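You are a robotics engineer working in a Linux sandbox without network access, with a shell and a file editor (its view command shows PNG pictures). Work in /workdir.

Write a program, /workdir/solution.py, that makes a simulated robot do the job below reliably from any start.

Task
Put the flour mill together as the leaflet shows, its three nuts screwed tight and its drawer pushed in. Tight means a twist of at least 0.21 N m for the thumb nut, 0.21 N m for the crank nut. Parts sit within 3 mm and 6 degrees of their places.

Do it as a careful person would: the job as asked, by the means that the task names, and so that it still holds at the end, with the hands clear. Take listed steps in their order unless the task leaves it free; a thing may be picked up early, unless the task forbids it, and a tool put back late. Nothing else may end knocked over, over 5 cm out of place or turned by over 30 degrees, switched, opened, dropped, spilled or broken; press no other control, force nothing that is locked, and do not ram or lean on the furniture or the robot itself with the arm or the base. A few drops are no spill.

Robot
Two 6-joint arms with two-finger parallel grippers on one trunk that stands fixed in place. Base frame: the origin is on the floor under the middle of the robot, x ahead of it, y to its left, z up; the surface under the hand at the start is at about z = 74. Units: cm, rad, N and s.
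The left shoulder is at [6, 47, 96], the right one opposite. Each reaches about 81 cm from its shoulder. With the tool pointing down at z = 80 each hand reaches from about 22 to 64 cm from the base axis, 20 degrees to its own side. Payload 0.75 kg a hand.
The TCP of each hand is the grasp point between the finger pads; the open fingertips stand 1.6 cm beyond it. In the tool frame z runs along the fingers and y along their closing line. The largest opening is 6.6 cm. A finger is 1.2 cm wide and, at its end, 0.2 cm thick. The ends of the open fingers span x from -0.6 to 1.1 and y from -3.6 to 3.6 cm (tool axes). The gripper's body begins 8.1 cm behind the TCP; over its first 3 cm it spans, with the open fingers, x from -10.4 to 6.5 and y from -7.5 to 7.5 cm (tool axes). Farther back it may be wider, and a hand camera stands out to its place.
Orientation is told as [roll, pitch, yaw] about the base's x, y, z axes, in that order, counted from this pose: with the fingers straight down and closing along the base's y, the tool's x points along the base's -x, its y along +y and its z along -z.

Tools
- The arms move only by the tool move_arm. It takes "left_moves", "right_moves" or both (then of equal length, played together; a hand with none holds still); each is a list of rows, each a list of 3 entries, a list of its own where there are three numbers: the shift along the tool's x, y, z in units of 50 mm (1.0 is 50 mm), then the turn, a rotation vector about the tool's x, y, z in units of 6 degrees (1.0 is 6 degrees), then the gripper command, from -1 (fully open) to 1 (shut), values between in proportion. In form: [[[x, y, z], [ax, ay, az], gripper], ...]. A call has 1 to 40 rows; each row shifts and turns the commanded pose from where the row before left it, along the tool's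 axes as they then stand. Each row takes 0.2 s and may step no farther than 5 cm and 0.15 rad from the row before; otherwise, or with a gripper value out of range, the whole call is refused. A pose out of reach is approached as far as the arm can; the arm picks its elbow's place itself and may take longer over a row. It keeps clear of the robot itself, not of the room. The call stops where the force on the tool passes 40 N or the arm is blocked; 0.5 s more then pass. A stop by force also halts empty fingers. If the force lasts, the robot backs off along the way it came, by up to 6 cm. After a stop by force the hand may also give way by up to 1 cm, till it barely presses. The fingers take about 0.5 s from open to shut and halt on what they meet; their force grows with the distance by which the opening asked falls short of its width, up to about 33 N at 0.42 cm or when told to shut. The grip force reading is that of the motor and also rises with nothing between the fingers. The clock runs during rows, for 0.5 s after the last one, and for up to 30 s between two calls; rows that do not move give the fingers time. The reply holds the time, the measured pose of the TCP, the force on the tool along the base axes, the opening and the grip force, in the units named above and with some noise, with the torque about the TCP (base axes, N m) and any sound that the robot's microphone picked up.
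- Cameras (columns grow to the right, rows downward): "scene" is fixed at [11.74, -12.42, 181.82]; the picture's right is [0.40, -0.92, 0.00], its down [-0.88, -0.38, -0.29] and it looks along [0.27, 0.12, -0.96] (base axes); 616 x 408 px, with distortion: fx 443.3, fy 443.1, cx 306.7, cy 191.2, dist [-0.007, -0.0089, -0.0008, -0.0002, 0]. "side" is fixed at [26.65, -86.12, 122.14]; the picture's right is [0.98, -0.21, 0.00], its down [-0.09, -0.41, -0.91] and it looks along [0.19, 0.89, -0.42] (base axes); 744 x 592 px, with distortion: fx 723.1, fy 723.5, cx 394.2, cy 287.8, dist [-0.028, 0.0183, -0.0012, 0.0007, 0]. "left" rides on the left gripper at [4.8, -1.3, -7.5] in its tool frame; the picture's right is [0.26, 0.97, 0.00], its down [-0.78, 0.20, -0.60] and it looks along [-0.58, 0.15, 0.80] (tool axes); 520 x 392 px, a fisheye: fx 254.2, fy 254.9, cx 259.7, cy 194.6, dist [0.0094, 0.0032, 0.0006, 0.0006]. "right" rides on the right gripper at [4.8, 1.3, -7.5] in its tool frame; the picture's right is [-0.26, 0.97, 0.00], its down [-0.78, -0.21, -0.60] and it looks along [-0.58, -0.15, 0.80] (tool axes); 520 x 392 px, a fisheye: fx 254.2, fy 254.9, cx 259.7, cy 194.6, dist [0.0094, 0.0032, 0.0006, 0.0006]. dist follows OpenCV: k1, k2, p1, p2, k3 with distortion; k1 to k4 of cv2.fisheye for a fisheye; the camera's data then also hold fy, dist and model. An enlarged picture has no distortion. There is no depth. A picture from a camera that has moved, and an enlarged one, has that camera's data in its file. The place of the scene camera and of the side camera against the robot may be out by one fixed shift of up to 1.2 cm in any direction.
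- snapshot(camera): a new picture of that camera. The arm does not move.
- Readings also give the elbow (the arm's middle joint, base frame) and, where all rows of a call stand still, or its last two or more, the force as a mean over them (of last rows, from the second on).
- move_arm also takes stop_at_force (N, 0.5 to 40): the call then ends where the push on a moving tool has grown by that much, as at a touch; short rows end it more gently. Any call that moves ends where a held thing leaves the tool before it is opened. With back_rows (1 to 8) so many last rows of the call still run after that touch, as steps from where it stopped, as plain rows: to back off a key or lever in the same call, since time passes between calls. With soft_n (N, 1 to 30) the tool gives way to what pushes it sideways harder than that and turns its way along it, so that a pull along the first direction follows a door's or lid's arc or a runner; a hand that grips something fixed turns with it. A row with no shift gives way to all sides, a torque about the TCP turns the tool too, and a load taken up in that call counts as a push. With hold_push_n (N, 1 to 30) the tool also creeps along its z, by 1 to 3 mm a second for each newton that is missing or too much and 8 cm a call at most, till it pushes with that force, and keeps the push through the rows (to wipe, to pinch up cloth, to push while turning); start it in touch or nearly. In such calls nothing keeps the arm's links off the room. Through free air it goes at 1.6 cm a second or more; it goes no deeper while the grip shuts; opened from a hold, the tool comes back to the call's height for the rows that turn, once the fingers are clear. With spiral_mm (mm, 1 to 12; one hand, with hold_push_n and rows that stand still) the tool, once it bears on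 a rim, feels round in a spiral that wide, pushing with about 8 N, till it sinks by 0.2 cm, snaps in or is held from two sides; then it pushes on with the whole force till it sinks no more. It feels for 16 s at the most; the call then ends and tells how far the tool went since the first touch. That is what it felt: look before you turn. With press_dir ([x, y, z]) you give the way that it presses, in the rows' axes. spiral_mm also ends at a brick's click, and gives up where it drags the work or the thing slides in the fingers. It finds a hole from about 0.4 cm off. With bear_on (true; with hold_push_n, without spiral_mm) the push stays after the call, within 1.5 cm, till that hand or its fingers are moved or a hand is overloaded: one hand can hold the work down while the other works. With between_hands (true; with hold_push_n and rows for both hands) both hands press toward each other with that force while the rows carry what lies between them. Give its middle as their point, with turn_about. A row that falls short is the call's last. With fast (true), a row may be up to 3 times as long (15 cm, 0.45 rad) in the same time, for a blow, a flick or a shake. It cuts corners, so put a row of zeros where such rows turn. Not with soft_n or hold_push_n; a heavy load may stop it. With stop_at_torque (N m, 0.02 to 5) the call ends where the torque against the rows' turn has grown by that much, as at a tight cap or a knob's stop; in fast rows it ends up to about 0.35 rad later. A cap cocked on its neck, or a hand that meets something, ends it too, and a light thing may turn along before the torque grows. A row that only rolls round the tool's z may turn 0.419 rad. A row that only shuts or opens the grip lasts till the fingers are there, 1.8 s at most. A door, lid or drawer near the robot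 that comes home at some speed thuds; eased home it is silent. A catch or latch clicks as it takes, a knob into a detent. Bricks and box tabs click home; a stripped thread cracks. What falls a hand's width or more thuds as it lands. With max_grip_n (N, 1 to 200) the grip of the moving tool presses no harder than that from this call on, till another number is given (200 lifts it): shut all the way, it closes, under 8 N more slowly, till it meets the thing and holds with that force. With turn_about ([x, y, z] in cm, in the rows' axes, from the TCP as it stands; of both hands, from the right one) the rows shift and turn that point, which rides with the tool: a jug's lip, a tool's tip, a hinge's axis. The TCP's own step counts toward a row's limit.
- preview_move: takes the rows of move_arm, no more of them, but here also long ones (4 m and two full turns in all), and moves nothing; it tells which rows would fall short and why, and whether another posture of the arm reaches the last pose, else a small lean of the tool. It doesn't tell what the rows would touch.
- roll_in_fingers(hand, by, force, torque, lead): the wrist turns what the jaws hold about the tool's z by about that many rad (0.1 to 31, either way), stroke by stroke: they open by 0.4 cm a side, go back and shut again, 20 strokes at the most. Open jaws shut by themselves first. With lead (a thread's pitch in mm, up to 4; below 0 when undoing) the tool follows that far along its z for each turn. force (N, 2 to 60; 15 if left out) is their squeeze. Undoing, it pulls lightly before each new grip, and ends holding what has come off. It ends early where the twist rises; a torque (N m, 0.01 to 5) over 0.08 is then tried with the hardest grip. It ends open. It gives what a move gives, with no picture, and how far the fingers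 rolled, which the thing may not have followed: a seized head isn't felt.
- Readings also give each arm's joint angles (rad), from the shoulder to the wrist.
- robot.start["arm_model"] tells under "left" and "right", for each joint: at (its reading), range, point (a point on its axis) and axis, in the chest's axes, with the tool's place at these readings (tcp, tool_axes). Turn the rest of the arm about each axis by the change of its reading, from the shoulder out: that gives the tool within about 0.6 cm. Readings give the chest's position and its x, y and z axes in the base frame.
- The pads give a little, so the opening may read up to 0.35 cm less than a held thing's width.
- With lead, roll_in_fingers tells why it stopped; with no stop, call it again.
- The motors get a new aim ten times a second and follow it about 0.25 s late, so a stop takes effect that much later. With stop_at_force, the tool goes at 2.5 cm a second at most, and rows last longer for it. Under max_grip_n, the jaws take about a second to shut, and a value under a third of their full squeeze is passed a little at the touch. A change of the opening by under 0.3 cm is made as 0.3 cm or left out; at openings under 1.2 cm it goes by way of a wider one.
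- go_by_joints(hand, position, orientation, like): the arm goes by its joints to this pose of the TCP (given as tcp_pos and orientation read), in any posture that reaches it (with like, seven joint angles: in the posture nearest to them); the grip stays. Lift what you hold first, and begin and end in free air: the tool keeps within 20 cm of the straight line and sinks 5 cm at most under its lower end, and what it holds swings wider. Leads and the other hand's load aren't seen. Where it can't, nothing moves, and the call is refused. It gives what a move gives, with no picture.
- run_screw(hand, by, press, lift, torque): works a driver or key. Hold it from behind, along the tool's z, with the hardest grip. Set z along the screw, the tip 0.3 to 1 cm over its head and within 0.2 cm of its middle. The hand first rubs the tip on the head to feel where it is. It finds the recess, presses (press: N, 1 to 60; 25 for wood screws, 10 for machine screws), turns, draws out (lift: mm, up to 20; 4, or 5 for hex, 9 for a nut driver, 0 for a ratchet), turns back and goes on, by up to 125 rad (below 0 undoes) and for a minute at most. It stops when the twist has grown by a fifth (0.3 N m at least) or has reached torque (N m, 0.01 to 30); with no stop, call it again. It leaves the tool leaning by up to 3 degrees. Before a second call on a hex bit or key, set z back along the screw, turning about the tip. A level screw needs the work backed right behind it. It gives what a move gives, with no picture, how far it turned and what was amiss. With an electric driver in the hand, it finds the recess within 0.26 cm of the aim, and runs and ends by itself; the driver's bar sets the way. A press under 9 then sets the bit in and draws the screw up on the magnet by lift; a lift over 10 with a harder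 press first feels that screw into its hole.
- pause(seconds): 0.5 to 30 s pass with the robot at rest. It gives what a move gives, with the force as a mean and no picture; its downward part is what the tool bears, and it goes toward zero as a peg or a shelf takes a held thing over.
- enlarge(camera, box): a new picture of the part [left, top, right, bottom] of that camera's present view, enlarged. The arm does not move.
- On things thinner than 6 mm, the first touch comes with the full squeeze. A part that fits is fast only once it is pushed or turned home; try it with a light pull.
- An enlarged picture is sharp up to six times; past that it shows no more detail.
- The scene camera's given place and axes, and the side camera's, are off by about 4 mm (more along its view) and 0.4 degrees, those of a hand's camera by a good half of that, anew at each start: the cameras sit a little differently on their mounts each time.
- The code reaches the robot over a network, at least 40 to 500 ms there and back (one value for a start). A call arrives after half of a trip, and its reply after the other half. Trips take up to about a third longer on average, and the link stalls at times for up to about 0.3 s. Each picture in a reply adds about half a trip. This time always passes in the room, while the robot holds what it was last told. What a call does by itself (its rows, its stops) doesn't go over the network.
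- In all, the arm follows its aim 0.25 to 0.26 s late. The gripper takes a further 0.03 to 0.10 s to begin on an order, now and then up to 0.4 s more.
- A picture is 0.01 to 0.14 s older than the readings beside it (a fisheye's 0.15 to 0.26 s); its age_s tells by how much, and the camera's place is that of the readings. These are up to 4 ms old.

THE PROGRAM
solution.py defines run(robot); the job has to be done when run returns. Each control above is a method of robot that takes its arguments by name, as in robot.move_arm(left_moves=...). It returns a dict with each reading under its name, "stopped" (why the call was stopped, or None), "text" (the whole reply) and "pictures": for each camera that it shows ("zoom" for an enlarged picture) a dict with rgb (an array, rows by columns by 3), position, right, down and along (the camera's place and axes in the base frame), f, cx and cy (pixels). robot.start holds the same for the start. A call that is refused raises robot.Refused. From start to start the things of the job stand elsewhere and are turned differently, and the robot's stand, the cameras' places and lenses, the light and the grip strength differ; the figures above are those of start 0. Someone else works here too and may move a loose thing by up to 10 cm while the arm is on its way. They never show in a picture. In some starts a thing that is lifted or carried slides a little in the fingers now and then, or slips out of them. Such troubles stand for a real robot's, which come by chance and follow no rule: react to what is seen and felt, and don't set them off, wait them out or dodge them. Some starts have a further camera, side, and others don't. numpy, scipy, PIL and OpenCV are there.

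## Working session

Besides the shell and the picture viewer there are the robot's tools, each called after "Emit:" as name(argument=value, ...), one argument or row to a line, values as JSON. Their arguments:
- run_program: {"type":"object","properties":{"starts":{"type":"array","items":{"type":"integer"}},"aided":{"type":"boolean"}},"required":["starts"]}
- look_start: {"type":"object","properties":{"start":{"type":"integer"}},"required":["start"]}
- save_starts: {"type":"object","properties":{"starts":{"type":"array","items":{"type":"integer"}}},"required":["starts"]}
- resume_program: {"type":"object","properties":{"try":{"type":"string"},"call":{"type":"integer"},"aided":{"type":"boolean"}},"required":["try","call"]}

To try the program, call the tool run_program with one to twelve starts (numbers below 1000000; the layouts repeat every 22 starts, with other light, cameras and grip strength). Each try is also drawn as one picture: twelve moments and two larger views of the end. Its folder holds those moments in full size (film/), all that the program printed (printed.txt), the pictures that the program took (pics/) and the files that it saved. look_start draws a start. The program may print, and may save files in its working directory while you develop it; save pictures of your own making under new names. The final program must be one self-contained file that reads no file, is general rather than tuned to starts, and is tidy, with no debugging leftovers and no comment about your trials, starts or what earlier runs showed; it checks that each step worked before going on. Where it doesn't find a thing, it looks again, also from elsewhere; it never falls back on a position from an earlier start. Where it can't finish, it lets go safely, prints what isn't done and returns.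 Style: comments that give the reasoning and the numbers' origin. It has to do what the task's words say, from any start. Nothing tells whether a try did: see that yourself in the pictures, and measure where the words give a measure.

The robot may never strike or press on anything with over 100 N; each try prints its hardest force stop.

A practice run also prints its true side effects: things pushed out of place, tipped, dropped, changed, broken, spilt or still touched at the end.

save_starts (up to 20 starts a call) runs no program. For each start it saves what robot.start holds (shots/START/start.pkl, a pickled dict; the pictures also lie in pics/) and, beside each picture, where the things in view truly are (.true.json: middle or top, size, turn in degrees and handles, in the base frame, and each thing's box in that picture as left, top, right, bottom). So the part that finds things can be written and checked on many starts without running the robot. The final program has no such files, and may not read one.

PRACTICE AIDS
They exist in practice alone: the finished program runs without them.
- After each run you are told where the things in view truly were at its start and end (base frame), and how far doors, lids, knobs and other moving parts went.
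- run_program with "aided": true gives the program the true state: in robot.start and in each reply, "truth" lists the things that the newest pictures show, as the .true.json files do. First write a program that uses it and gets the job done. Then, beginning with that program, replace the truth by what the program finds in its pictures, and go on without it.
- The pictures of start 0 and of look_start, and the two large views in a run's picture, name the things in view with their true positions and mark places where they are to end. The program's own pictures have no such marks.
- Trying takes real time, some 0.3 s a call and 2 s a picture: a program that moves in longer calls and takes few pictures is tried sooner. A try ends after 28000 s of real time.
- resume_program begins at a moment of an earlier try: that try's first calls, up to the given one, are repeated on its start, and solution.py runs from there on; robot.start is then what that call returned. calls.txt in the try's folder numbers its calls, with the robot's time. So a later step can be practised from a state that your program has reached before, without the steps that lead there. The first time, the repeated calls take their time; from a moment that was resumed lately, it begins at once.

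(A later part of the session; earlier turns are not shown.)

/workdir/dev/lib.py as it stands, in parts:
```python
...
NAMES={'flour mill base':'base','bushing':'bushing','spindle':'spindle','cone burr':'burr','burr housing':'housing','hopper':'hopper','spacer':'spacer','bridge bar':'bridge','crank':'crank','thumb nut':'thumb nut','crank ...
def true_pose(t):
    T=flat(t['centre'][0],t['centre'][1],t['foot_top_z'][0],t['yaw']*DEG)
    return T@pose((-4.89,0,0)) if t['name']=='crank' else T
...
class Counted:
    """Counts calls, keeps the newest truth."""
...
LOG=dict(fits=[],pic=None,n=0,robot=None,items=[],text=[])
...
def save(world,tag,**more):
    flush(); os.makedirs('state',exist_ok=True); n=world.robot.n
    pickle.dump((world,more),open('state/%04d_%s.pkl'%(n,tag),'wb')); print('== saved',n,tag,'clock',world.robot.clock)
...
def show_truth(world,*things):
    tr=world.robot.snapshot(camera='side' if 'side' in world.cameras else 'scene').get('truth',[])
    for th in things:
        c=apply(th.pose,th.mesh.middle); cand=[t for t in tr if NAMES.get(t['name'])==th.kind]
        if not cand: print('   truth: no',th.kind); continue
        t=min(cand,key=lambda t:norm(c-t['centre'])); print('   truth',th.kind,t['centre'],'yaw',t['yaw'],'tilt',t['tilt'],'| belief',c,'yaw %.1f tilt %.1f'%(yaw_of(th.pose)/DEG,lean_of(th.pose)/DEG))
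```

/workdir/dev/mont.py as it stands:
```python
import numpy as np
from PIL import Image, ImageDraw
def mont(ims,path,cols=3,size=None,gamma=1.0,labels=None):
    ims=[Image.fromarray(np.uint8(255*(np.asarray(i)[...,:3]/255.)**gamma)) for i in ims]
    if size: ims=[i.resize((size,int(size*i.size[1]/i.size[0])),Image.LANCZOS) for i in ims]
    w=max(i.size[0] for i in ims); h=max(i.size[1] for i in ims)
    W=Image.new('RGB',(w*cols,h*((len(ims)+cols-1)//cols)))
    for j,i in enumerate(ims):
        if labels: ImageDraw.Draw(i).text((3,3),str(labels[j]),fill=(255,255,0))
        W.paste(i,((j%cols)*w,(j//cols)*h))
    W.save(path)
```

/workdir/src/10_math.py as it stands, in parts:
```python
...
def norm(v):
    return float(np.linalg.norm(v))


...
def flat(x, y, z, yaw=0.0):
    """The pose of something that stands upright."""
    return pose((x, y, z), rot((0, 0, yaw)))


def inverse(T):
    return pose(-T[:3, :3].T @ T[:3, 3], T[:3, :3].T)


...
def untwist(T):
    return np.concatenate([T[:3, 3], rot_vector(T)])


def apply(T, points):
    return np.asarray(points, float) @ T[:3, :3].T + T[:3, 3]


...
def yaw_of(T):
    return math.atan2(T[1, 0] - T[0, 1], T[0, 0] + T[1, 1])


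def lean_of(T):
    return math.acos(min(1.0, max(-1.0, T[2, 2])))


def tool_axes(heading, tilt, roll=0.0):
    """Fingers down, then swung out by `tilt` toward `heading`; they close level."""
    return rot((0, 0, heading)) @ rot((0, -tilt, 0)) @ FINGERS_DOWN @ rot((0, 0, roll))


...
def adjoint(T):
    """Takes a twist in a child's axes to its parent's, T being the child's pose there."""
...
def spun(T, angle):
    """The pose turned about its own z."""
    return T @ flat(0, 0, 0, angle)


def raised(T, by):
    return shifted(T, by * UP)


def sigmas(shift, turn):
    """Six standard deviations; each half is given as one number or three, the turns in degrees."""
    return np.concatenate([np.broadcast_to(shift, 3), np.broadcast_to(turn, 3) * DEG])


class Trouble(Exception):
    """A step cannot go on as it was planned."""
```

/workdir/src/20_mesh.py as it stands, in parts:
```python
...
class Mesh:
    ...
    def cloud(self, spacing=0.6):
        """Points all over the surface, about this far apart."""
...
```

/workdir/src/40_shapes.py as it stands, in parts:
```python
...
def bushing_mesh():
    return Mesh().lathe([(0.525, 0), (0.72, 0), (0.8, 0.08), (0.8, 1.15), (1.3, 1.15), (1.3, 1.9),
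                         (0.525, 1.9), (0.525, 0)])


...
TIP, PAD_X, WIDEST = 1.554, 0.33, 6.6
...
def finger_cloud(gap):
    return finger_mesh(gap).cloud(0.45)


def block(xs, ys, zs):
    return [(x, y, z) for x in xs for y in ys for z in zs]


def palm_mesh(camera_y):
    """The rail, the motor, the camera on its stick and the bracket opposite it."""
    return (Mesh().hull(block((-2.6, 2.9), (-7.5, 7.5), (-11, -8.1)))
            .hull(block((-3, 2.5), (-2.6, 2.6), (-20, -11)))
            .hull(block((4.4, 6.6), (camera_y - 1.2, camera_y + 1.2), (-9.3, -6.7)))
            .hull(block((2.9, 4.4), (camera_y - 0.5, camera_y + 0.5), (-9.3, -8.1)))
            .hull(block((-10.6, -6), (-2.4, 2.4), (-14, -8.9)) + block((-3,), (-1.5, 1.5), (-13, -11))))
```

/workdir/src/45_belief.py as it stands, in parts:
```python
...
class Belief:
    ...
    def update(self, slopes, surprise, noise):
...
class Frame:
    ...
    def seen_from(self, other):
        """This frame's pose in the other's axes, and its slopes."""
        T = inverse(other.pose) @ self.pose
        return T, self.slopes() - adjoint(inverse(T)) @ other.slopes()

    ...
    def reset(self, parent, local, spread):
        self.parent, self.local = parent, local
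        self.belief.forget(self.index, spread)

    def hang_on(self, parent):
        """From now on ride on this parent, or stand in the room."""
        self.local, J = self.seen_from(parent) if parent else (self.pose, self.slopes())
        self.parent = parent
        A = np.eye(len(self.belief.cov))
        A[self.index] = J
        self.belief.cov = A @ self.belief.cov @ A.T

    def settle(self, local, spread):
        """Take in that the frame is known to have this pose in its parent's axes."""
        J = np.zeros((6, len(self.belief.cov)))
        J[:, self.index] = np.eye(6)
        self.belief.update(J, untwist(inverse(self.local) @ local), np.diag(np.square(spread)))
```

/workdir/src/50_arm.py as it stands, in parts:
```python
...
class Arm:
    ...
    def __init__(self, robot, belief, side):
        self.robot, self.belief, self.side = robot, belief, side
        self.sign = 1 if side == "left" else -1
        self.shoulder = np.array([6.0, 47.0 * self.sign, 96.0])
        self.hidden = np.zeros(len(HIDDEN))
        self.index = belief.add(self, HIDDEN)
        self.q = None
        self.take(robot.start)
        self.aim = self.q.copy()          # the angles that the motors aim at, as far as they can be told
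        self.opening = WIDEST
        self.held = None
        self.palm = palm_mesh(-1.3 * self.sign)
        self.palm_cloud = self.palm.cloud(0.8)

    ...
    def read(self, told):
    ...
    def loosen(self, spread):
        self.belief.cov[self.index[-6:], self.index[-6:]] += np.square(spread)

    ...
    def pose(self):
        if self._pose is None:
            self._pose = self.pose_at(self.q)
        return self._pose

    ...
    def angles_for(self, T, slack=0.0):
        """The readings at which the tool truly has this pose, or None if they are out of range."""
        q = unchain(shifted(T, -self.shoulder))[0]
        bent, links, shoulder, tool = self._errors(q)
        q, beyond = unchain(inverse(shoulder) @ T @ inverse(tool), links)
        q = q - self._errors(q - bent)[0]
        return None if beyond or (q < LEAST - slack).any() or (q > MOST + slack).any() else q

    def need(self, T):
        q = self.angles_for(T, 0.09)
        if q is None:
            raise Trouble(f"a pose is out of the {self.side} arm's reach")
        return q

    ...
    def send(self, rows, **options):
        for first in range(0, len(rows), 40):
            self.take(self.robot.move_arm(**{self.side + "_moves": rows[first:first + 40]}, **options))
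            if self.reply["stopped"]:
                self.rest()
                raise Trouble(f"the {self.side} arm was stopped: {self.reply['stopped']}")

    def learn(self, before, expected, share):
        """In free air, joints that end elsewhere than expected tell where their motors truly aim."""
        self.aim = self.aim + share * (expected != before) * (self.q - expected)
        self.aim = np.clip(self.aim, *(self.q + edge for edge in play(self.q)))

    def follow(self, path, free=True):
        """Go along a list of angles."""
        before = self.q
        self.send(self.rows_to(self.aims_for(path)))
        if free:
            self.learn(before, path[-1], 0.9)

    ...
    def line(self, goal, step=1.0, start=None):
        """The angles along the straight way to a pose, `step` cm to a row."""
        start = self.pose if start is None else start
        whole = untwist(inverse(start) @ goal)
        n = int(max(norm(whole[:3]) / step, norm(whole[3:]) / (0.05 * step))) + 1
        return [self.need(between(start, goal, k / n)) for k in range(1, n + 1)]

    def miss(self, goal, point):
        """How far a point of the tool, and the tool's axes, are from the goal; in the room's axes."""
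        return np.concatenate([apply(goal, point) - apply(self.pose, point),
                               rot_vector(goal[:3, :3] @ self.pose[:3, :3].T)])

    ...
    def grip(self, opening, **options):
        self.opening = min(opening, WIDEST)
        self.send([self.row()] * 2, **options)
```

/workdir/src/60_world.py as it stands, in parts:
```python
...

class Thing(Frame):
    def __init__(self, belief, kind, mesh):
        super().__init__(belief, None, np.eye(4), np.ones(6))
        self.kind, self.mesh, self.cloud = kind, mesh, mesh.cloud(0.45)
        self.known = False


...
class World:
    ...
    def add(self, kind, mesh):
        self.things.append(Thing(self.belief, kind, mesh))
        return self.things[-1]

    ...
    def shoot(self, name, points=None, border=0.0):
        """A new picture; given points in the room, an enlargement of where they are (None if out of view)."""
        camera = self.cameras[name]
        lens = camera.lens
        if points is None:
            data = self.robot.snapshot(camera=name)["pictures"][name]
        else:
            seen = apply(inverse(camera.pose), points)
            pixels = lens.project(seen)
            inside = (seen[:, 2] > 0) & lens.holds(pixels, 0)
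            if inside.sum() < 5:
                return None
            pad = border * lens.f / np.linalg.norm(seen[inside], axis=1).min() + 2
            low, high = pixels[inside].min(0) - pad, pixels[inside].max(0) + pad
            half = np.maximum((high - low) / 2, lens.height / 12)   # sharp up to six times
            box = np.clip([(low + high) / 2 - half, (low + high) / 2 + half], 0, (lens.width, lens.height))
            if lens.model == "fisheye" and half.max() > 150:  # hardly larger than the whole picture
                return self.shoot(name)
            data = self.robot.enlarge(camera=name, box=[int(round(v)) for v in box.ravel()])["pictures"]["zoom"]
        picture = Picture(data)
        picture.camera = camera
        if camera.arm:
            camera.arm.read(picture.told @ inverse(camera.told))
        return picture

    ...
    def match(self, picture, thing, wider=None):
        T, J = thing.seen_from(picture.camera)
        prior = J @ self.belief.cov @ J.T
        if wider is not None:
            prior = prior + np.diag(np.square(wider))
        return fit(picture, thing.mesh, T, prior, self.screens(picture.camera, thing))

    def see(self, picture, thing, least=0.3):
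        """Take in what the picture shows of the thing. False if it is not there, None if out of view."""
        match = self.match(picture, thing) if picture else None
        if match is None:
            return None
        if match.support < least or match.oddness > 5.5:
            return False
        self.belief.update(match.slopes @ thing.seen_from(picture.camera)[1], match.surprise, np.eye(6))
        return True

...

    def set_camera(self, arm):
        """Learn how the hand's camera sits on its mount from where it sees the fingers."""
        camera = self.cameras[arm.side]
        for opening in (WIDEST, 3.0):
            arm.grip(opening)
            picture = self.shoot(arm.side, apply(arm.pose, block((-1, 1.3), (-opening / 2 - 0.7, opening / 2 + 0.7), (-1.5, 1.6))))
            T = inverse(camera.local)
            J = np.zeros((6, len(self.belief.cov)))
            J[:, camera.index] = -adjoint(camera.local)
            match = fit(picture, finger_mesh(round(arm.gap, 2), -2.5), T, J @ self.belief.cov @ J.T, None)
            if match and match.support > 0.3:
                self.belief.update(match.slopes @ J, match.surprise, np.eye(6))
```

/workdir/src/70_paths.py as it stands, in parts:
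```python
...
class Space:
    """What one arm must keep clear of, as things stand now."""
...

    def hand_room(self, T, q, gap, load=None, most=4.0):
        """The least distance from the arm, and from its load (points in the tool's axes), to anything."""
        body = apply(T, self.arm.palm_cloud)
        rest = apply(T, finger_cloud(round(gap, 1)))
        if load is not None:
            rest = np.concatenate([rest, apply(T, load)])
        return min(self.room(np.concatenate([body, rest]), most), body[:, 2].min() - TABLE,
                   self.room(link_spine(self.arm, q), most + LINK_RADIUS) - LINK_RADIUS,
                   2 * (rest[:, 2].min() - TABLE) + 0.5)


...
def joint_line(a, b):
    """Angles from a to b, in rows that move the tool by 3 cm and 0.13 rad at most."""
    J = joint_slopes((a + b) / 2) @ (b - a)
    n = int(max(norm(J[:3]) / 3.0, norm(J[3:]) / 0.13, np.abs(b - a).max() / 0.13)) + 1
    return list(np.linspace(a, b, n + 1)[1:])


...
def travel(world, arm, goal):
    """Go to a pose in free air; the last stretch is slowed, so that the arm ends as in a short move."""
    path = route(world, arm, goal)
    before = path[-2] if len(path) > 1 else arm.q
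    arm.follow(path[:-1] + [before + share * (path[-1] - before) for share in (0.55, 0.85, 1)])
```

```bash
cd /workdir; cat runs/014_start0/printed.txt | cut -c1-170; cat dev/cad.json | head -c 1500; cat dev/fitcad.py
```

```text
   fit 3 fingers   le f 450 sup 0.84 odd 1.7 n  178 d [ 3.5 -0.6 -2.1  0.1  0.2  0. ] 0.03s
   fit 5 fingers   le f 737 sup 0.86 odd 0.3 n  290 d [ 0.  0. -0.  0. -0.  0.] 0.03s
left [-0.04  0.13  0.38 -0.    0.   -0.  ]
   fit 9 fingers   ri f 440 sup 0.84 odd 1.4 n  174 d [-1.8  1.4  1.7  0.  -0.   0. ] 0.03s
   fit 11 fingers   ri f 787 sup 0.82 odd 0.5 n  297 d [-0.   0.   0.   0.1 -0.   0. ] 0.02s
right [-0.2  -0.   -0.22  0.    0.   -0.  ]
   fit 14 base      sc f2168 sup 0.72 odd 1.5 n  841 d [-7.5  4.   4.6  0.5  0.2 -0.2] 0.06s
[True]
   fit 15 bushing   sc f1697 sup 0.83 odd 0.7 n  113 d [-2.7 -0.  -0.   0.   0.  -0. ] 0.05s
   fit 15 bushing   sc f1697 sup 0.82 odd 0.4 n  117 d [-1.4 -0.2 -0.3  0.  -0.   0. ] 0.01s
   fit 15 spindle   sc f1697 sup 0.50 odd 0.7 n  254 d [-0.5  0.6  0.  -0.1  0.  -0.3] 0.02s
   fit 15 burr      sc f1697 sup 0.74 odd 0.1 n  167 d [-0.3  0.1 -0.1  0.   0.   0. ] 0.01s
   fit 15 spacer    sc f1697 sup 0.56 odd 0.4 n  130 d [ 0.1  0.4 -0.2 -0.  -0.  -0. ] 0.01s
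   fit 15 spacer    sc f1697 sup 0.52 odd 0.4 n  131 d [ 0.2  0.2 -0.2 -0.  -0.  -0.1] 0.01s
   fit 15 bridge    sc f1697 sup 0.66 odd 0.7 n  401 d [-0.8 -0.7  0.8  0.   0.  -0. ] 0.02s
   fit 15 crank nut sc f1697 sup 0.79 odd 0.3 n   76 d [ 0.3  0.7  0.   0.   0.  -0.1] 0.01s
[True, True, True, True, True, True, True, True]
0.5674850940704346
35 (np.float64(-0.36), 150) (np.float64(-0.58), 90)
25 (np.float64(-0.27), 150) (np.float64(-1.87), 90)
42 (np.float64(-0.43), 150) (np.float64(-0.59), 90)
15 (np.float64(-0.14), 135) None
0 (np.float64(-0.0), 90) None
   fit 18 spindle out of view
   fit 18 bridge    le f 254 sup 0.71 odd 0.5 n  261 d [-6.4 -0.3  0.6 -0.6  0.9 -0.1] 0.03s
   fit 18 spacer    le f 254 sup 0.56 odd 1.1 n  100 d [-0.7 -0.3 -2.5 -0.8  0.2  0. ] 0.04s
   fit 18 spacer    le f 254 sup 0.57 odd 0.5 n  105 d [-0.  -0.1 -0.1  0.  -0.  -0. ] 0.01s
   fit 18 burr out of view
   fit 18 crank nut out of view
   fit 18 bushing   le f 254 sup 0.70 odd 0.9 n  108 d [-0.1  0.2 -0.  -0.  -0.  -0.1] 0.01s
   fit 18 bushing   le f 254 sup 0.81 odd 1.2 n  137 d [ 0.2  0.3  0.2 -0.1 -0.1  0.1] 0.01s
   fit 18 thumb nut out of view
hidden [-0.71 -0.26  0.14  0.42 -0.79 -1.74]
4 [-1.98 -0.1  -1.53] [[-1.28 -3.1   0.68  0.    3.43  2.7 ]
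 [ 0.55  0.9   1.78 -2.51 -1.89  2.28]]
   fit 20 bushing   le f1203 sup 0.80 odd 3.4 n  320 d [-0.6  0.   1.   0.1  0.   0.2] 0.07s
2 [ 0.09  0.54 -0.13] [[-1.28 -3.1   0.68  0.    3.34 -0.05]
 [ 0.55  1.03  1.78 -2.87 -1.89  2.28]]
   fit 22 bushing   le f1246 sup 0.80 odd 2.7 n  370 d [ 0.3 -0.2 -0.1  0.1  0.2 -0.1] 0.07s
0.8 [ 0.03  0.81 -0.91] [[-1.28 -3.1   0.68  0.    2.32 -2.61]
 [ 0.55  2.29  1.78 -1.92 -1.89  2.28]]
0 [ 0.43 -0.91  0.26] [[-1.28 -3.1   0.68  0.   -0.27  1.72]
 [ 0.55  1.32  1.78 -3.05 -1.89  2.28]]
   fit 25 bushing   le f1164 sup 0.76 odd 1.9 n  399 d [-0.2  0.   0.   0.1  0.2 -0.1] 0.07s
[0.32 0.7  1.14]
[0.17 0.25 0.42]
[-0.21  0.33  0.32]
== saved 28 pregrip clock 28.9
gap 2.48 33.3 [-1.32  0.6  -0.39]
   fit 30 bushing   le f1176 sup 0.74 odd 1.5 n  388 d [ 1.   0.8  1.7 -0.1  0.9 -0.1] 0.04s
   fit 32 bushing   le f1155 sup 0.69 odd 0.4 n  381 d [-0.3  0.1 -0.2  0.1  0.1 -0.5] 0.06s
in hand [ 0.01 -0.02  0.11  0.02  0.02 -0.01] gap 2.48
   truth bushing [46.3, 33.0, 81.2] yaw -93.0 tilt 0 | belief [46.31 33.06 81.37] yaw -93.9 tilt 1.0
   fit 35 base      le f 254 sup 0.79 odd 1.2 n  557 d [-1.3  2.1  0.3  0.3  0.1  0.3] 0.08s
   fit 36 bushing   le f1165 sup 0.72 odd 0.1 n  385 d [-0.  -0.  -0.   0.   0.1  0.1] 0.07s
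== saved 36 hover clock 37.0
3 [-0.17 -0.58  1.28] [-0.39  0.14  0.51]
   fit 38 base      le f 254 sup 0.73 odd 5.0 n  459 d [-0.6 -0.5 -1.   0.1  0.1  0. ] 0.03s
   fit 39 bushing   le f1155 sup 0.76 odd 0.3 n  381 d [ 0.  0.  0. -0. -0. -0.] 0.06s
2.2 [ 0.58 -0.51  0.02] [ 0.01 -0.29  0.04]
1.7 [ 1.19 -1.34  2.4 ] [-0.44 -0.55  0.05]
   fit 42 base      le f 254 sup 0.71 odd 3.3 n  406 d [-0.   0.   0.5 -0.2  0.   0. ] 0.05s
   fit 43 bushing   le f1155 sup 0.77 odd 0.2 n  381 d [ 0. -0.  0.  0. -0. -0.] 0.06s
1.6 [ 0.55 -0.42  2.1 ] [-0.15 -0.24  0.18]
1.55 [-0.17  1.06  1.15] [0.2  0.08 0.17]
   truth bushing [46.6, -2.1, 81.9] yaw -152.0 tilt 1 | belief [46.5  -2.18 82.04] yaw -152.3 tilt 0.2
   truth base [46.5, -2.0, 83.5] yaw -92.0 tilt 0 | belief [46.48 -2.08 83.5 ] yaw -92.2 tilt 0.0
== saved 46 near clock 42.7
1.1 [-0.89  0.73 -1.54] [-1.9, 2.7, 3.2] clock: 43.5 left_tcp_pos: [46.68, -1.41, 83.33] left_orienta
0.7 [-1.69  1.78 -5.5 ] [1.0, -2.3, 5.6] clock: 44.5 left_tcp_pos: [46.74, -1.51, 83.32] left_orienta
0.3 [-2.86  2.25 -9.42] [1.3, -1.6, 9.1] clock: 45.5 left_tcp_pos: [46.85, -1.54, 83.31] left_orienta
0.0 [ -3.82   3.45 -12.39] [0.9, -4.0, 11.9] clock: 46.6 left_tcp_pos: [46.93, -1.63, 83.3] left_orientat
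-0.3 [ -4.7    4.72 -15.35] [-2.6, 2.5, 13.1] clock: 48.0 left_tcp_pos: [47.0, -1.76, 83.29] left_orientat
   fit 52 base      le f 254 sup 0.71 odd 4.3 n  388 d [ 0.1  0.3  0.7 -0.   0.   0. ] 0.03s
   fit 53 bushing   le f1155 sup 0.75 odd 0.2 n  382 d [-0.  -0.   0.  -0.1  0.1  0.1] 0.07s
rel [ 0.45  0.52  6.84  0.04 -0.   -1.06]
   truth bushing [47.0, -2.4, 81.8] yaw -152.0 tilt 1 | belief [46.97 -2.54 81.79] yaw -152.6 tilt 2.1
   truth base [46.5, -2.0, 83.5] yaw -92.0 tilt 0 | belief [46.49 -2.08 83.5 ] yaw -92.1 tilt 0.0
   fit 57 base      le f 254 sup 0.65 odd 6.7 n  439 d [ 0.1 -0.1  1.8  0.1  0.   0. ] 0.04s
   fit 58 bushing   le f1215 sup 0.36 odd 3.7 n  306 d [-1.2  2.5  2.5 -0.2  0.9 -0.3] 0.04s
rel [ 0.48  0.42  6.2   0.03  0.02 -1.06]
   truth bushing [47.0, -2.5, 81.8] yaw -152.0 tilt 0 | belief [46.87 -2.58 81.15] yaw -152.9 tilt 1.7
   truth base [46.5, -2.0, 83.5] yaw -92.0 tilt 0 | belief [46.49 -2.08 83.5 ] yaw -92.1 tilt 0.0
== saved 59 done clock 50.7
{"base": {"pw": 17.0003709301658, "pd": 12.398064574258349, "pc": 0.31267139148669365, "p0": -0.20165407999613896, "ph": 1.2742592711714855, "pb": 0.3275374950718999, "tw": 14.913754790092291, "td": 11.234117461859809, "tc": 0.4585759531791384, "t0": 5.800255719513548, "t1": 6.7943696441046395, "ww": 14.02320136712903, "ow": 6.047815362911296, "wd": 10.359216089377052, "wy": -0.02695367834766608, "sr": 0.2146616970541848, "s1": 19.00005719584761, "st": 0.29212689568091355, "sx": 5.714056123865125, "slw": 1.745094593472518, "sld": 0.6088039046944221, "sly": 1.7761631466209071, "hr": 0.7954350918465289}, "bushing": {"b": 0.5244913156707771, "r0": 0.8010199849518149, "c0": 0.11876412990282337, "h0": 1.1504318148444999, "r1": 1.3016613472906886, "h1": 1.9000891692395976, "c": -0.0011378902853013953, "cb":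 0.00447776143200862}, "spindle": {"r0": 0.5210823348973639, "z1": 1.803423934424017, "rc": 0.996663554308603, "c": 0.020209019021842432, "z2": 2.276865507492718, "q1": 1.0689176180965163, "z3": 4.760638706961935, "r": 0.49918321828467216, "z4": 12.570729478900041, "q2": 0.610524494107582, "z5": 14.373603369591102, "rt": 0.282132240258898, "z6": 15.500451678373953}, "burr": {"r0": 2.0607786673041963, "z0": 0.526995792497429, "r1": 1.4561276558053273, "z1": 1.9781098155159935, "rh": 1.2039252191385916, "h": 3.1998641692605294, "q": 1.1683890828653531}, "housing": {"fR": 2.7215309396909775, "fr": 1.1516485147219813, "fx": 5.656953352739499, "fh": 0.7567109120522807, "R": 2.90351249import sys; sys.path.insert(0,'/workdir/dev')
from cad import *; from mont import *; import pickle,time
np.set_printoptions(precision=3,suppress=True,linewidth=200)
FIX=dict(base=dict(pw=17,pd=12.4,s1=19),bushing=dict(r1=1.3,h1=1.9),spindle=dict(z6=15.5,rc=1.0),burr=dict(h=3.2),housing=dict(h=4.6,R=2.9),hopper=dict(R=4.4,h=5.3),spacer=dict(r=.8,h=8.8),bridge=dict(l=13.8,w=3.0,h=1.0),crank=dict(H=5.8,k2=1.3),thumb=dict(h1=1.5),cnut=dict(h=2.7),drawer=dict(W=6.8,H=4.4,y1=6.05))
def locate(m,pts):
    a,b=m.edges[:,0],m.edges[:,1]; d=b-a
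    t=np.clip(((pts[:,None]-a)*d).sum(2)/(d*d).sum(1),0,1); dist=np.linalg.norm(a+t[...,None]*d-pts[:,None],axis=2); k=dist.argmin(1)
    return k,t[np.arange(len(pts)),k]
def fit(n,views,iters=(12,9,7,5,4,3,2,2,1.5,1.5,1.2,1.2),fix=None,make=None,p=None,show=True,sd0=0.3):
    p=p or P[n]; keys=list(p); make=make or globals()[n]; p0=dict(p); fix=FIX.get(n,{}) if fix is None else fix
    for it,sg in enumerate(iters):
        m=make(p); N=len(keys)+6*len(views); H=np.zeros((N,N)); g=np.zeros(N)
        dm=[]
        for k in keys:
            q=dict(p); q[k]+=1e-3; e=make(q).edges
            dm.append((e-m.edges)[:,:2]/1e-3 if e.shape==m.edges.shape else np.zeros_like(m.edges[:,:2]))
        dm=np.array(dm); sup=[]
        for vi,v in enumerate(views):
            pic,T=v['pic'],v['T']; pts,d=outline(pic,m,T,v.get('screens'),spacing=4)
            if len(pts)<10: sup.append(0); continue
            px,nr=in_picture(pic,T,pts,d)
            off,cl=pic.edges_across(px,nr,max(4,2.5*sg)); e,w=snap(off,cl,np.zeros(len(px)),sg)
            Jp=pixel_slopes(pic,T,pts,nr); k,t=locate(m,pts)
            dP=dm[:,k,0]*(1-t)[None,:,None]+dm[:,k,1]*t[None,:,None]
            J=np.zeros((len(pts),N)); J[:,:len(keys)]=(dP*Jp[None,:,:3]).sum(2).T; o=len(keys)+6*vi; J[:,o:o+6]=Jp
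            ww=w/(sg*sg*4); H+=J.T@(J*ww[:,None]); g+=J.T@(ww*e); sup.append(w.mean())
            dev=untwist(inverse(T)@v['T0']); s=np.array(v.get('sd',[.8,.8,.8,.012,.012,.015])); H[o:o+6,o:o+6]+=np.diag(1/s**2); g[o:o+6]+=dev/s**2
        for i,k in enumerate(keys):
            s=0.004 if k in fix else sd0*0.5; H[i,i]+=1/s**2; g[i]+=(fix.get(k,p0[k])-p[k])/s**2
        x=np.linalg.solve(H+1e-6*np.eye(N),g)
        for i,k in enumerate(keys): p[k]=float(p[k]+(x[i] if it>0 else 0))
        for vi,v in enumerate(views): v['T']=v['T']@twist(x[len(keys)+6*vi:][:6])
    sd=np.sqrt(np.diag(np.linalg.inv(H+1e-6*np.eye(N))))
    print(n,' '.join(f'{k}={p[k]:.3f}'+('?' if sd[i]>0.04 else '') for i,k in enumerate(keys))); print('   support',np.array(sup))
    m=make(p); ims=[]
    for v in views:
        pts,d=outline(v['pic'],m,v['T'],v.get('screens'),spacing=5); ims.append(draw(v['pic'],[(v['pic'].project(apply(v['T'],pts)),(0,255,0))]))
    return ims,sup
if __name__=='__main__':
  runs=[pickle.load(open(r+'/out.pkl','rb')) for r in sorted(glob.glob('runs/007_*')+glob.glob('runs/010_*'))]
  for n in sys.argv[1:]:
    views=[]; m=globals()[n](P[n])
    for o in runs:
        for k in o:
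            if k[0] not in('side','scene') or o[k] is None or NAMES.get(k[1])!=n: continue
            pic=Picture(o[k]); T0=inverse(pic.told)@true_pose(o['truth'][k[2]])
            scr=apply(T0,Mesh().prism(rectangle(8,8),-1,1.6).triangles) if n=='spindle' else None
            pts,d=outline(pic,m,T0,scr,spacing=4)
            if len(pts)<20: continue
            px,nr=in_picture(pic,T0,pts,d); sc,st=slide_scores(pic,px,nr,120,2); j,i=np.unravel_index(sc.argmax(),sc.shape)
            if sc.max()<0.17: continue
            sh=np.array([st[i],st[j],0])*T0[2,3]/pic.f
            views.append(dict(pic=pic,T0=shifted(T0,sh),T=shifted(T0,sh),screens=None if scr is None else scr+sh))
    ims,sup=fit(n,views,iters=(6,5,4,3,3,2,2,1.5,1.5,1.2,1.2) if n not in ('drawer','bridge') else (14,12,10,9,8,7,6,5,4,3,2,2,1.5,1.2))
    mont(ims[:12],f'/tmp/cad_{n}.png',4,500)
  json.dump(P,open('/workdir/dev/cad.json','w'))
```

```bash
cd /workdir; python3 - <<'EOF'
import sys,glob; sys.path.insert(0,'dev')
from mont import *
fs=sorted(glob.glob('runs/014_start0/ov/*.jpg'))
print(len(fs))
mont([Image.open(f) for f in fs[-12:]],'pics/m.png',4,340)
EOF
```

```text
22
```

View /workdir/pics/m.png

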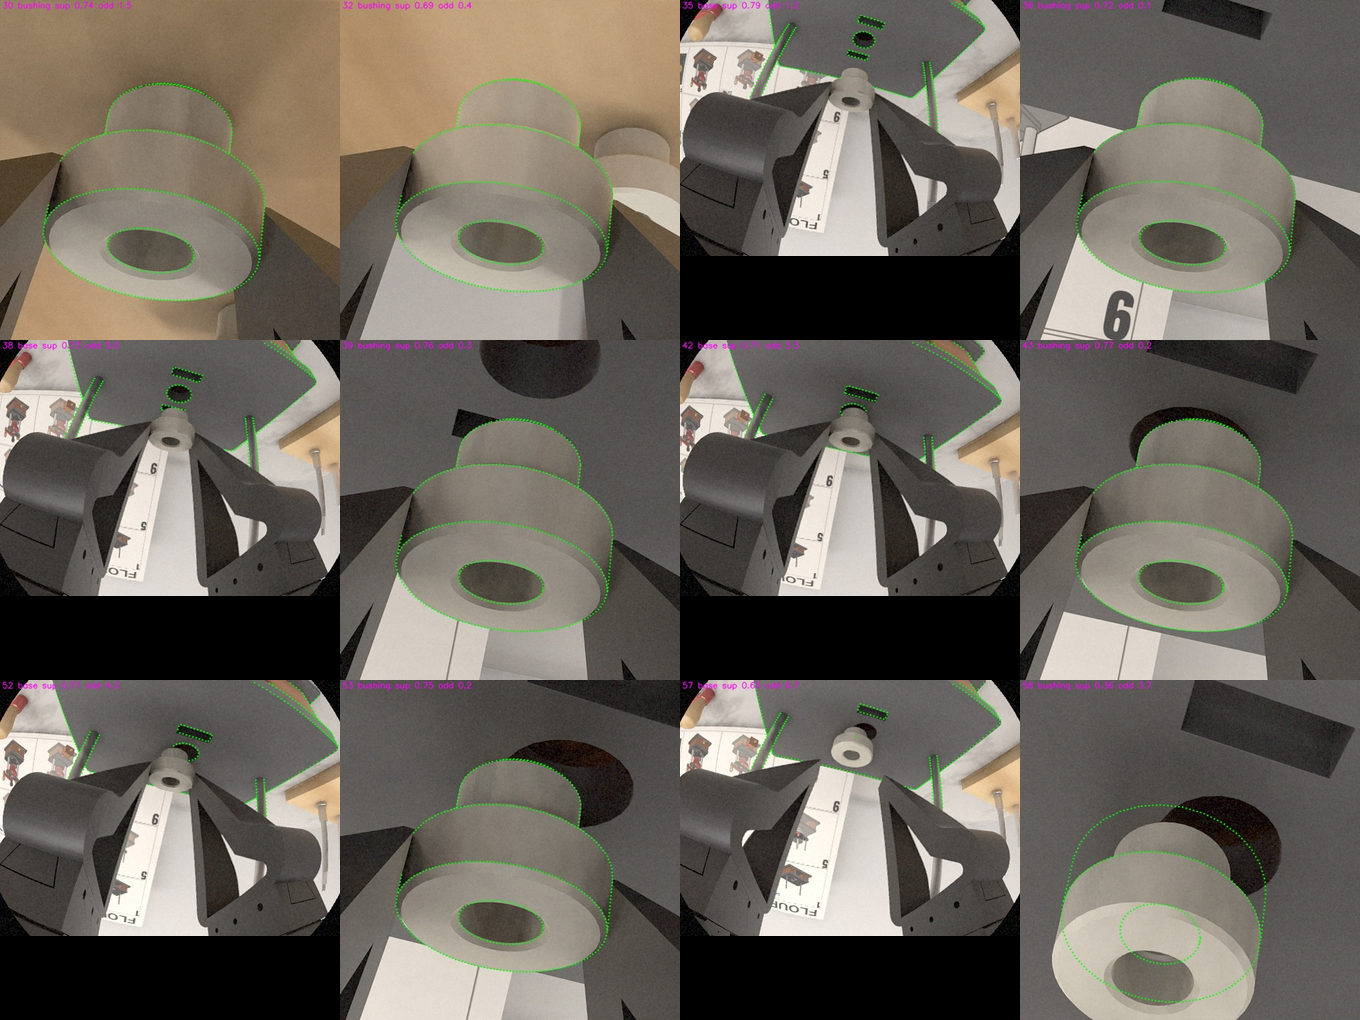

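```bash
cd /workdir; python3 - <<'EOF'
import re
p='src/60_world.py'; s=open(p).read()
a=s.index("    def see(self, picture"); b=s.index("    def set_camera")
s=s[:a]+'''    def see(self, picture, thing, moves=()):
        """Take in what the picture shows of the thing. False if it is not there, None if out of view.

        `moves` are spreads, ever wider, by which it may have moved unseen. One of them is taken
        where it explains the picture clearly better.
        """
        best, moved = self.match(picture, thing) if picture else None, None
        if best is None:
            return None
        for spread in moves:
            other = self.match(picture, thing, spread)
            if other and merit(other) > merit(best) + 0.05:
                best, moved = other, spread
        if merit(best) < 0.36:
            return False
        if moved is not None:
            thing.loosen(moved)
        self.belief.update(best.slopes @ thing.seen_from(picture.camera)[1], best.surprise, np.eye(6))
        thing.support = best.support
        return True

    def close_up(self, name, *things, border=0.8):
        return self.shoot(name, np.concatenate([apply(t.pose, t.cloud[::5]) for t in things]), border)

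    def look(self, name, thing, moves=(), border=0.8):
        return self.see(self.close_up(name, thing, border=border), thing, moves)

'''+s[b:]
s=s.replace('''class Thing(Frame):''','''def merit(match):
    """The share of the edges that were found, less a toll for a pose that is far from the expected one."""
    return match.support - 0.03 * max(0.0, match.oddness - 3.5)


class Thing(Frame):''')
s=s.replace('''        camera = self.cameras[name]
        lens = camera.lens
''','''        camera = self.cameras[name]
        lens = camera.lens
        for arm in self.arms:
            arm.settle()
''')
open(p,'w').write(s)
p='src/50_arm.py'; s=open(p).read()
s=s.replace('''        self.held = None
''','''        self.held = None
        self.moving = False
''')
s=s.replace('''        for first in range(0, len(rows), 40):
            self.take(''','''        self.moving = True
        for first in range(0, len(rows), 40):
            self.take(''')
s=s.replace('''    def learn(self''','''    def settle(self):
        """A picture is up to 0.26 s older than its readings, so the arm has to have stood for that long."""
        if self.moving:
            self.moving = False
            self.take(self.robot.pause(seconds=0.5))
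            self.loosen(sigmas(0.02, 0.05))

    def learn(self''')
open(p,'w').write(s)
p='src/40_shapes.py'; s=open(p).read()
s=s.replace('''(0.8, 1.15), (1.3, 1.15), (1.3, 1.9),
                         (0.525, 1.9), (0.525, 0)])''','''(0.8, 1.15), (1.3, 1.15), (1.3, 1.8),
                         (1.2, 1.9), (0.625, 1.9), (0.525, 1.8), (0.525, 0)])''')
open(p,'w').write(s)
EOF
cat > src/75_parts.py <<'EOF'
# ---------------------------------------------------------------------------
# The parts, and how they are held
# ---------------------------------------------------------------------------

# mesh; fold: in how many turns it fits; spot: the point of the part between the fingertips;
# width: its width there; headings: of the hand against the part (None: any); tilts: of the hand,
# the best first (degrees). A tilted hand reaches farther, and its camera sees the part's foot.
Kind = collections.namedtuple("Kind", "mesh fold spot width headings tilts")
ROUND = 24
KINDS = {
    "base": Kind(base_mesh, 1, None, 0, None, ()),
    "board": Kind(board_mesh, 1, None, 0, None, ()),
    "bushing": Kind(bushing_mesh, ROUND, (0, 0, 1.3), 2.6, None, (35, 42, 25, 15)),
    "spindle": Kind(spindle_mesh, 4, (0, 0, 8.0), 1.0, None, (42, 35, 50, 25)),
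    "burr": Kind(burr_mesh, 4, (0, 0, 2.25), 2.4, None, (42, 35, 48)),
    "housing": Kind(housing_mesh, 2, (0, 0, 2.8), 5.8, None, (42, 35, 48)),
    "hopper": Kind(hopper_mesh, ROUND, (0, 4.275, 4.75), 0.25, (0, 180), (20, 30, 10, 40)),
    "spacer": Kind(spacer_mesh, ROUND, (0, 0, 6.3), 1.6, None, (42, 35, 50, 25)),
    "bridge": Kind(bridge_mesh, 2, (0, 0, 0.2), 3.0, (0, 180), (35, 25, 42, 15)),
    "crank": Kind(crank_mesh, 1, (4.5, 0, 0.9), 1.3, (0, 180), (20, 30, 10, 40)),
    "thumb nut": Kind(thumb_nut_mesh, ROUND, (0, 0, 0.8), 2.8, None, (35, 42, 25, 15)),
    "crank nut": Kind(crank_nut_mesh, ROUND, (0, 0, 1.65), 2.95, None, (35, 42, 25, 15)),
    "drawer": Kind(drawer_mesh, 1, (0, -1, 2.5), 5.8, (90, 270), (35, 25, 42, 15)),
}
HOVER = 6.0      # from this far back along the fingers the hand's camera has a part in the middle of its view


def hand_on(kind, heading, tilt):
    """The tool's pose in the axes of a part that it holds."""
    R = tool_axes(heading * DEG, tilt * DEG)
    # The part's axis leaves the pad near its lower corner, so that it crosses as much pad as can be.
    return pose(np.array(KINDS[kind].spot) - R @ (PAD_X + tilt / 160, 0, TIP), R)


def open_for(kind):
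    return min(KINDS[kind].width + 1.6, WIDEST)


def backed(T, by):
    return T @ pose((0, 0, -by))


def ease(arm, space, poses, gap):
    """How well the hand fares in these poses: 0 at best, None where it cannot be."""
    path = []
    for T in poses:
        path.append(arm.angles_for(T))
        if path[-1] is None:
            return None
    room = 2.0
    for T, q in zip(poses, path):
        room = min(room, space.hand_room(T, q, gap, most=2.0, low=1.0))
        if room < 0.45:
            return None
    q = np.array(path)
    strain = (max(0.0, 0.7 - q[:, 2].min()) * 3 + max(0.0, 0.7 - q[:, 4].min()) * 3
              + 0.2 * np.abs(q[:, 3]).max() ** 2 + 0.05 * np.abs(q[:, 5]).max() ** 2)
    return -strain - (2.0 - room) ** 2 / 2


@functools.lru_cache(None)
def holds(kind):
    """The headings and tilts at which the hand is clear of the rest of the part."""
    spec = KINDS[kind]
    own = cKDTree(spec.mesh().cloud(0.3))
    hand = np.concatenate([finger_cloud(open_for(kind)), palm_mesh(1.3).cloud(0.8), palm_mesh(-1.3).cloud(0.8)])
    return [(heading, tilt) for tilt in spec.tilts for heading in spec.headings or range(0, 360, 15)
            if own.query(apply(hand_on(kind, heading, tilt), hand), distance_upper_bound=1)[0].min() > 0.25]


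def turns(kind):
    return [k * 2 * math.pi / KINDS[kind].fold for k in range(KINDS[kind].fold)]


def options(world, arm, thing, T, rise):
    """For each hold, the best ease of it where the thing has the pose T, and the thing's turn for that.

    The hand has to come and go along its fingers, and to move straight up by `rise`.
    """
    space, found, tried = Space(world, arm, without=(thing, world.other(arm))), {}, {}
    for hold, turn in itertools.product(holds(thing.kind), turns(thing.kind)):
        hand = spun(T, turn) @ hand_on(thing.kind, *hold)
        key = tuple(np.round(hand[:3].ravel(), 3))
        if key not in tried:
            poses = [hand, backed(hand, HOVER / 2), backed(hand, HOVER), raised(hand, rise / 2), raised(hand, rise)]
            tried[key] = ease(arm, space, poses, open_for(thing.kind))
        if tried[key] is not None and (hold not in found or tried[key] > found[hold][0]):
            found[hold] = tried[key] - 0.15 * KINDS[thing.kind].tilts.index(hold[1]), turn
    return found
EOF
python3 - <<'EOF'
p='/workdir/src/70_paths.py'; s=open(p).read()
s=s.replace('''    def hand_room(self, T, q, gap, load=None, most=4.0):
        """The least distance from the arm, and from its load (points in the tool's axes), to anything."""
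        body = apply(T, self.arm.palm_cloud)
        rest = apply(T, finger_cloud(round(gap, 1)))
''','''    def hand_room(self, T, q, gap, load=None, most=4.0, low=0.0):
        """The least distance from the arm, and from its load (points in the tool's axes), to anything.

        Fingertips that are meant to go near what a part stands on are counted as `low` higher.
        """
        body = apply(T, self.arm.palm_cloud)
        rest = apply(raised(T, low), finger_cloud(round(gap, 1)))
''')
open(p,'w').write(s)
EOF
cat > src/80_hands.py <<'EOF'
# ---------------------------------------------------------------------------
# Taking a part, and putting it in its place
# ---------------------------------------------------------------------------

# By how much a part may have moved unseen, a little or much.
SLID = (sigmas(0.12, 2), sigmas(0.5, 8))
PUSHED = (sigmas((0.3, 0.3, 0.01), (0.05, 0.05, 4)), sigmas((1.5, 1.5, 0.01), (0.05, 0.05, 15)))


def survey(world, arm, moves=()):
    """The hand camera's whole view. The things in it tell where the hand truly is."""
    picture = world.shoot(arm.side)
    near = [t for t in world.things if t.known and t.parent is not arm and norm(t.pose[:3, 3] - arm.pose[:3, 3]) < 32]
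    return {t: world.see(picture, t, moves if t.parent is None else ()) for t in sorted(near, key=lambda t: -t.mesh.radius)}


def pick(world, arm, thing, hand, rise):
    """Take the thing; `hand` is the tool's pose in its axes. It ends lifted by `rise`."""
    spec, tip = KINDS[thing.kind], (PAD_X, 0, TIP)
    arm.grip(open_for(thing.kind))
    travel(world, arm, backed(thing.pose @ hand, HOVER))
    survey(world, arm, PUSHED)
    if not world.look(arm.side, thing, PUSHED, border=1.5):
        raise Trouble(f"the {thing.kind} is not where it was")
    arm.follow(arm.line(backed(thing.pose @ hand, 2.0)))
    if not world.look(arm.side, thing, PUSHED):
        raise Trouble(f"the {thing.kind} is not where it was")
    arm.follow(arm.line(backed(thing.pose @ hand, 0.6), 0.5))
    for _ in range(4):
        way = arm.miss(thing.pose @ hand, tip)[:3]
        if norm(way) < 0.1:
            break
        arm.inch(way, tip)
    arm.grip(0)
    if not -0.45 < arm.gap - spec.width < 0.3:
        arm.grip(open_for(thing.kind))
        raise Trouble(f"the fingers missed the {thing.kind}")
    thing.hang_on(arm)
    thing.loosen(SLID[0])
    arm.held = thing
    arm.follow(arm.line(raised(arm.pose, rise), 0.6), free=False)
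    if not world.look(arm.side, thing, SLID):
        raise Trouble(f"the {thing.kind} is not seen in the hand")


class Way:
    """The straight way on which a held part comes to its seat, along the axis of what guides it."""

    def __init__(self, arm, guide, seat):
        self.arm, self.guide, self.seat = arm, guide, seat
        self.aside = np.zeros(2)

    def part_at(self, height):
        return self.guide.pose @ self.seat @ pose((*self.aside, height))

    def hand_at(self, height):
        return self.part_at(height) @ inverse(self.arm.held.local)

    @property
    def offset(self):
        return untwist(inverse(self.part_at(0)) @ self.arm.held.pose)

    @property
    def height(self):
        return self.offset[2]

    def go(self, height, free=True):
        self.arm.follow(self.arm.line(self.hand_at(height), 0.6), free)

    def inch(self, height, free=True):
        held = self.arm.held
        self.arm.inch(self.part_at(height)[:3, 3] - held.pose[:3, 3], held.local[:3, 3], free)

    def sink(self, low, step):
        """Lower the part to this height; False where it is held up. A short step keeps the push small."""
        stuck = 0
        while self.height > low + 0.1:
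            before = self.height
            goal = max(before - step, low - 0.1)
            (self.inch if before - goal < 0.5 else self.go)(goal, False)
            print('      sink %.2f -> %.2f' % (before, goal), self.offset[:3], self.offset[3:] / DEG, self.arm.reply[self.arm.side + "_ft_force"])
            stuck = stuck + 1 if before - self.height < 0.3 * (before - goal) else 0
            if stuck == 2:
                return False
        return True


def sight(world, way, height, others=()):
    """Look at the held part and at what guides it, near where they meet."""
    arm, held = way.arm, way.arm.held
    spots = np.concatenate([apply(held.pose, held.cloud[::5]), apply(way.part_at(height), block((-1, 1), (-1, 1), (-1, 0)))])
    picture = world.shoot(arm.side, spots, 0.6)
    held.loosen(sigmas(0.02, 0.3))
    seen = world.see(picture, held, SLID)
    for thing in (way.guide, *others):
        world.see(picture, thing, SLID[:1] if thing.parent else ())
    return seen


def pass_gate(world, way, gate):
    """Bring the part through a narrow place that its foot meets at this height."""
    for attempt in range(6):
        if way.height > gate + 1.2:
            way.go(gate + 1.0)
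        else:
            way.inch(gate + 0.9)
        sight(world, way, gate)
        for above in (0.6, 0.3, 0.2, 0.15):
            way.inch(gate + above)
            print('      over', way.offset[:3], way.offset[3:] / DEG)
            if above < 0.5 and norm(way.offset[:2]) < 0.06:
                break
        if way.sink(gate - 0.4, 0.3):
            return
        print('   blocked at', gate, attempt)
    raise Trouble(f"the {way.arm.held.kind} does not go on")


def let_go(world, arm, parent):
    thing = arm.held
    thing.hang_on(parent)
    thing.loosen(SLID[0])
    arm.held = None
    arm.grip(open_for(thing.kind))
    arm.follow(arm.line(backed(arm.pose, 3.0), 0.6), free=False)
    return world.look(arm.side, thing, SLID)
EOF
cat > dev/rig.py <<'EOF'
"""Aided set-up for trying primitives."""
import sys; sys.path.insert(0,'/workdir/dev')
import lib
from lib import *
def setup(robot):
    robot=Counted(robot); LOG['robot']=robot
    w=World(robot); w.surroundings=[]
    for a in w.arms:
        a.rest(); w.set_camera(a)
        a.follow(joint_line(a.q,a.need(pose((27,52*a.sign,110),tool_axes(0,0)))))
    truth=robot.snapshot(camera='scene')['truth']
    for t in truth:
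        if t['name'] in NAMES:
            k=NAMES[t['name']]; th=w.add(k,KINDS[k].mesh()); th.mesh.name=k; th.known=True
            th.reset(None,true_pose(t),sigmas((.3,.3,.01),(.05,.05,1.5)))
    w.base=get(w,'base')
    w.look('scene',w.base)
    if 'side' in w.cameras: w.look('side',w.base)
    return w
def get(w,k,i=0): return [t for t in w.things if t.kind==k][i]
def choose(w,th,seat,rise,arms=None):
    best=None
    for a in arms or w.arms:
        A=options(w,a,th,th.pose,3); B=options(w,a,th,seat,rise)
        for h in A:
            if h in B and (best is None or A[h][0]+B[h][0]>best[0]): best=(A[h][0]+B[h][0],a,h,A[h][1],B[h][1])
    print('choose',th.kind,best and (round(best[0],2),best[1].side,best[2],round(best[3]/DEG),round(best[4]/DEG)))
    return best
def park(w,a): travel(w,a,pose((27,45*a.sign,108),tool_axes(0,0.2)))
def take(w,th,seat,rise,arms=None,lift=3):
    _,a,h,t0,t1=choose(w,th,seat,rise,arms)
    o=w.other(a)
    if abs(o.pose[1,3])<35: park(w,o)
    th.local=spun(th.local,t0); A=np.eye(len(w.belief.cov)); A[np.ix_(th.index,th.index)]=adjoint(flat(0,0,0,-t0)); w.belief.cov=A@w.belief.cov@A.T
    pick(w,a,th,hand_on(th.kind,*h),lift)
    print('in hand',untwist(hand_on(th.kind,*h)@th.local)*[10,10,10,57,57,57],'gap',a.gap)
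    return a,t1
def put(w,a,turn,x,z,gates,ref=None):
    """gates: (height, guide)"""
    th=a.held
    def way_of(guide):
        T=inverse((ref or w.base).pose)@guide.pose
        return Way(a,guide,flat(x,0,z-guide.seat_z,turn-yaw_of(T)))
    way=way_of(gates[0][1])
    travel(w,a,way.hand_at(gates[0][0]+2.5)); survey(w,a); sight(w,way,gates[0][0])
    for k,(h,guide) in enumerate(gates):
        way=way_of(guide)
        if k and not way.sink(h+1.0,1.5): print('held up')
        pass_gate(w,way,h)
    return way
def finish(w,way):
    a=way.arm; th=a.held
    print('sink',way.sink(0.6,1.5)); print('sink',way.sink(-0.5,0.3))
    print(let_go(w,a,w.base),'rel',th.local[:3,3],'lean %.1f yaw %.1f'%(lean_of(th.local)/DEG,yaw_of(th.local)/DEG)); show_truth(w,th,w.base)
EOF
cat > solution.py <<'EOF'
import sys; sys.path.insert(0,'/workdir/dev')
from rig import *
def run(robot):
    w=setup(robot); b=w.base; b.seat_z=0
    th=get(w,'bushing',1)
    a,turn=take(w,th,b.pose@pose((0,0,5.65)),4)
    finish(w,put(w,a,turn,0,5.65,[(1.15,b)])); save(w,'bushing')
    th=get(w,'thumb nut',0)
    a,turn=take(w,th,b.pose@pose((-5.6,0,17.36)),4,arms=[w.arms[0]])
    way=Way(a,b,flat(-5.6,0,17.36,turn))
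    travel(w,a,way.hand_at(4)); survey(w,a); sight(w,way,1.64); way.go(2.6); sight(w,way,1.64)
    for h in (2.2,1.9,1.8): way.inch(h); print(way.offset)
    save(w,'nut',way=way)
    print(way.sink(-3,0.3)); sight(w,way,1.64); print(way.offset); show_truth(w,th,b)
    save(w,'nut2',way=way)
EOF
```

```text
(no output)
```

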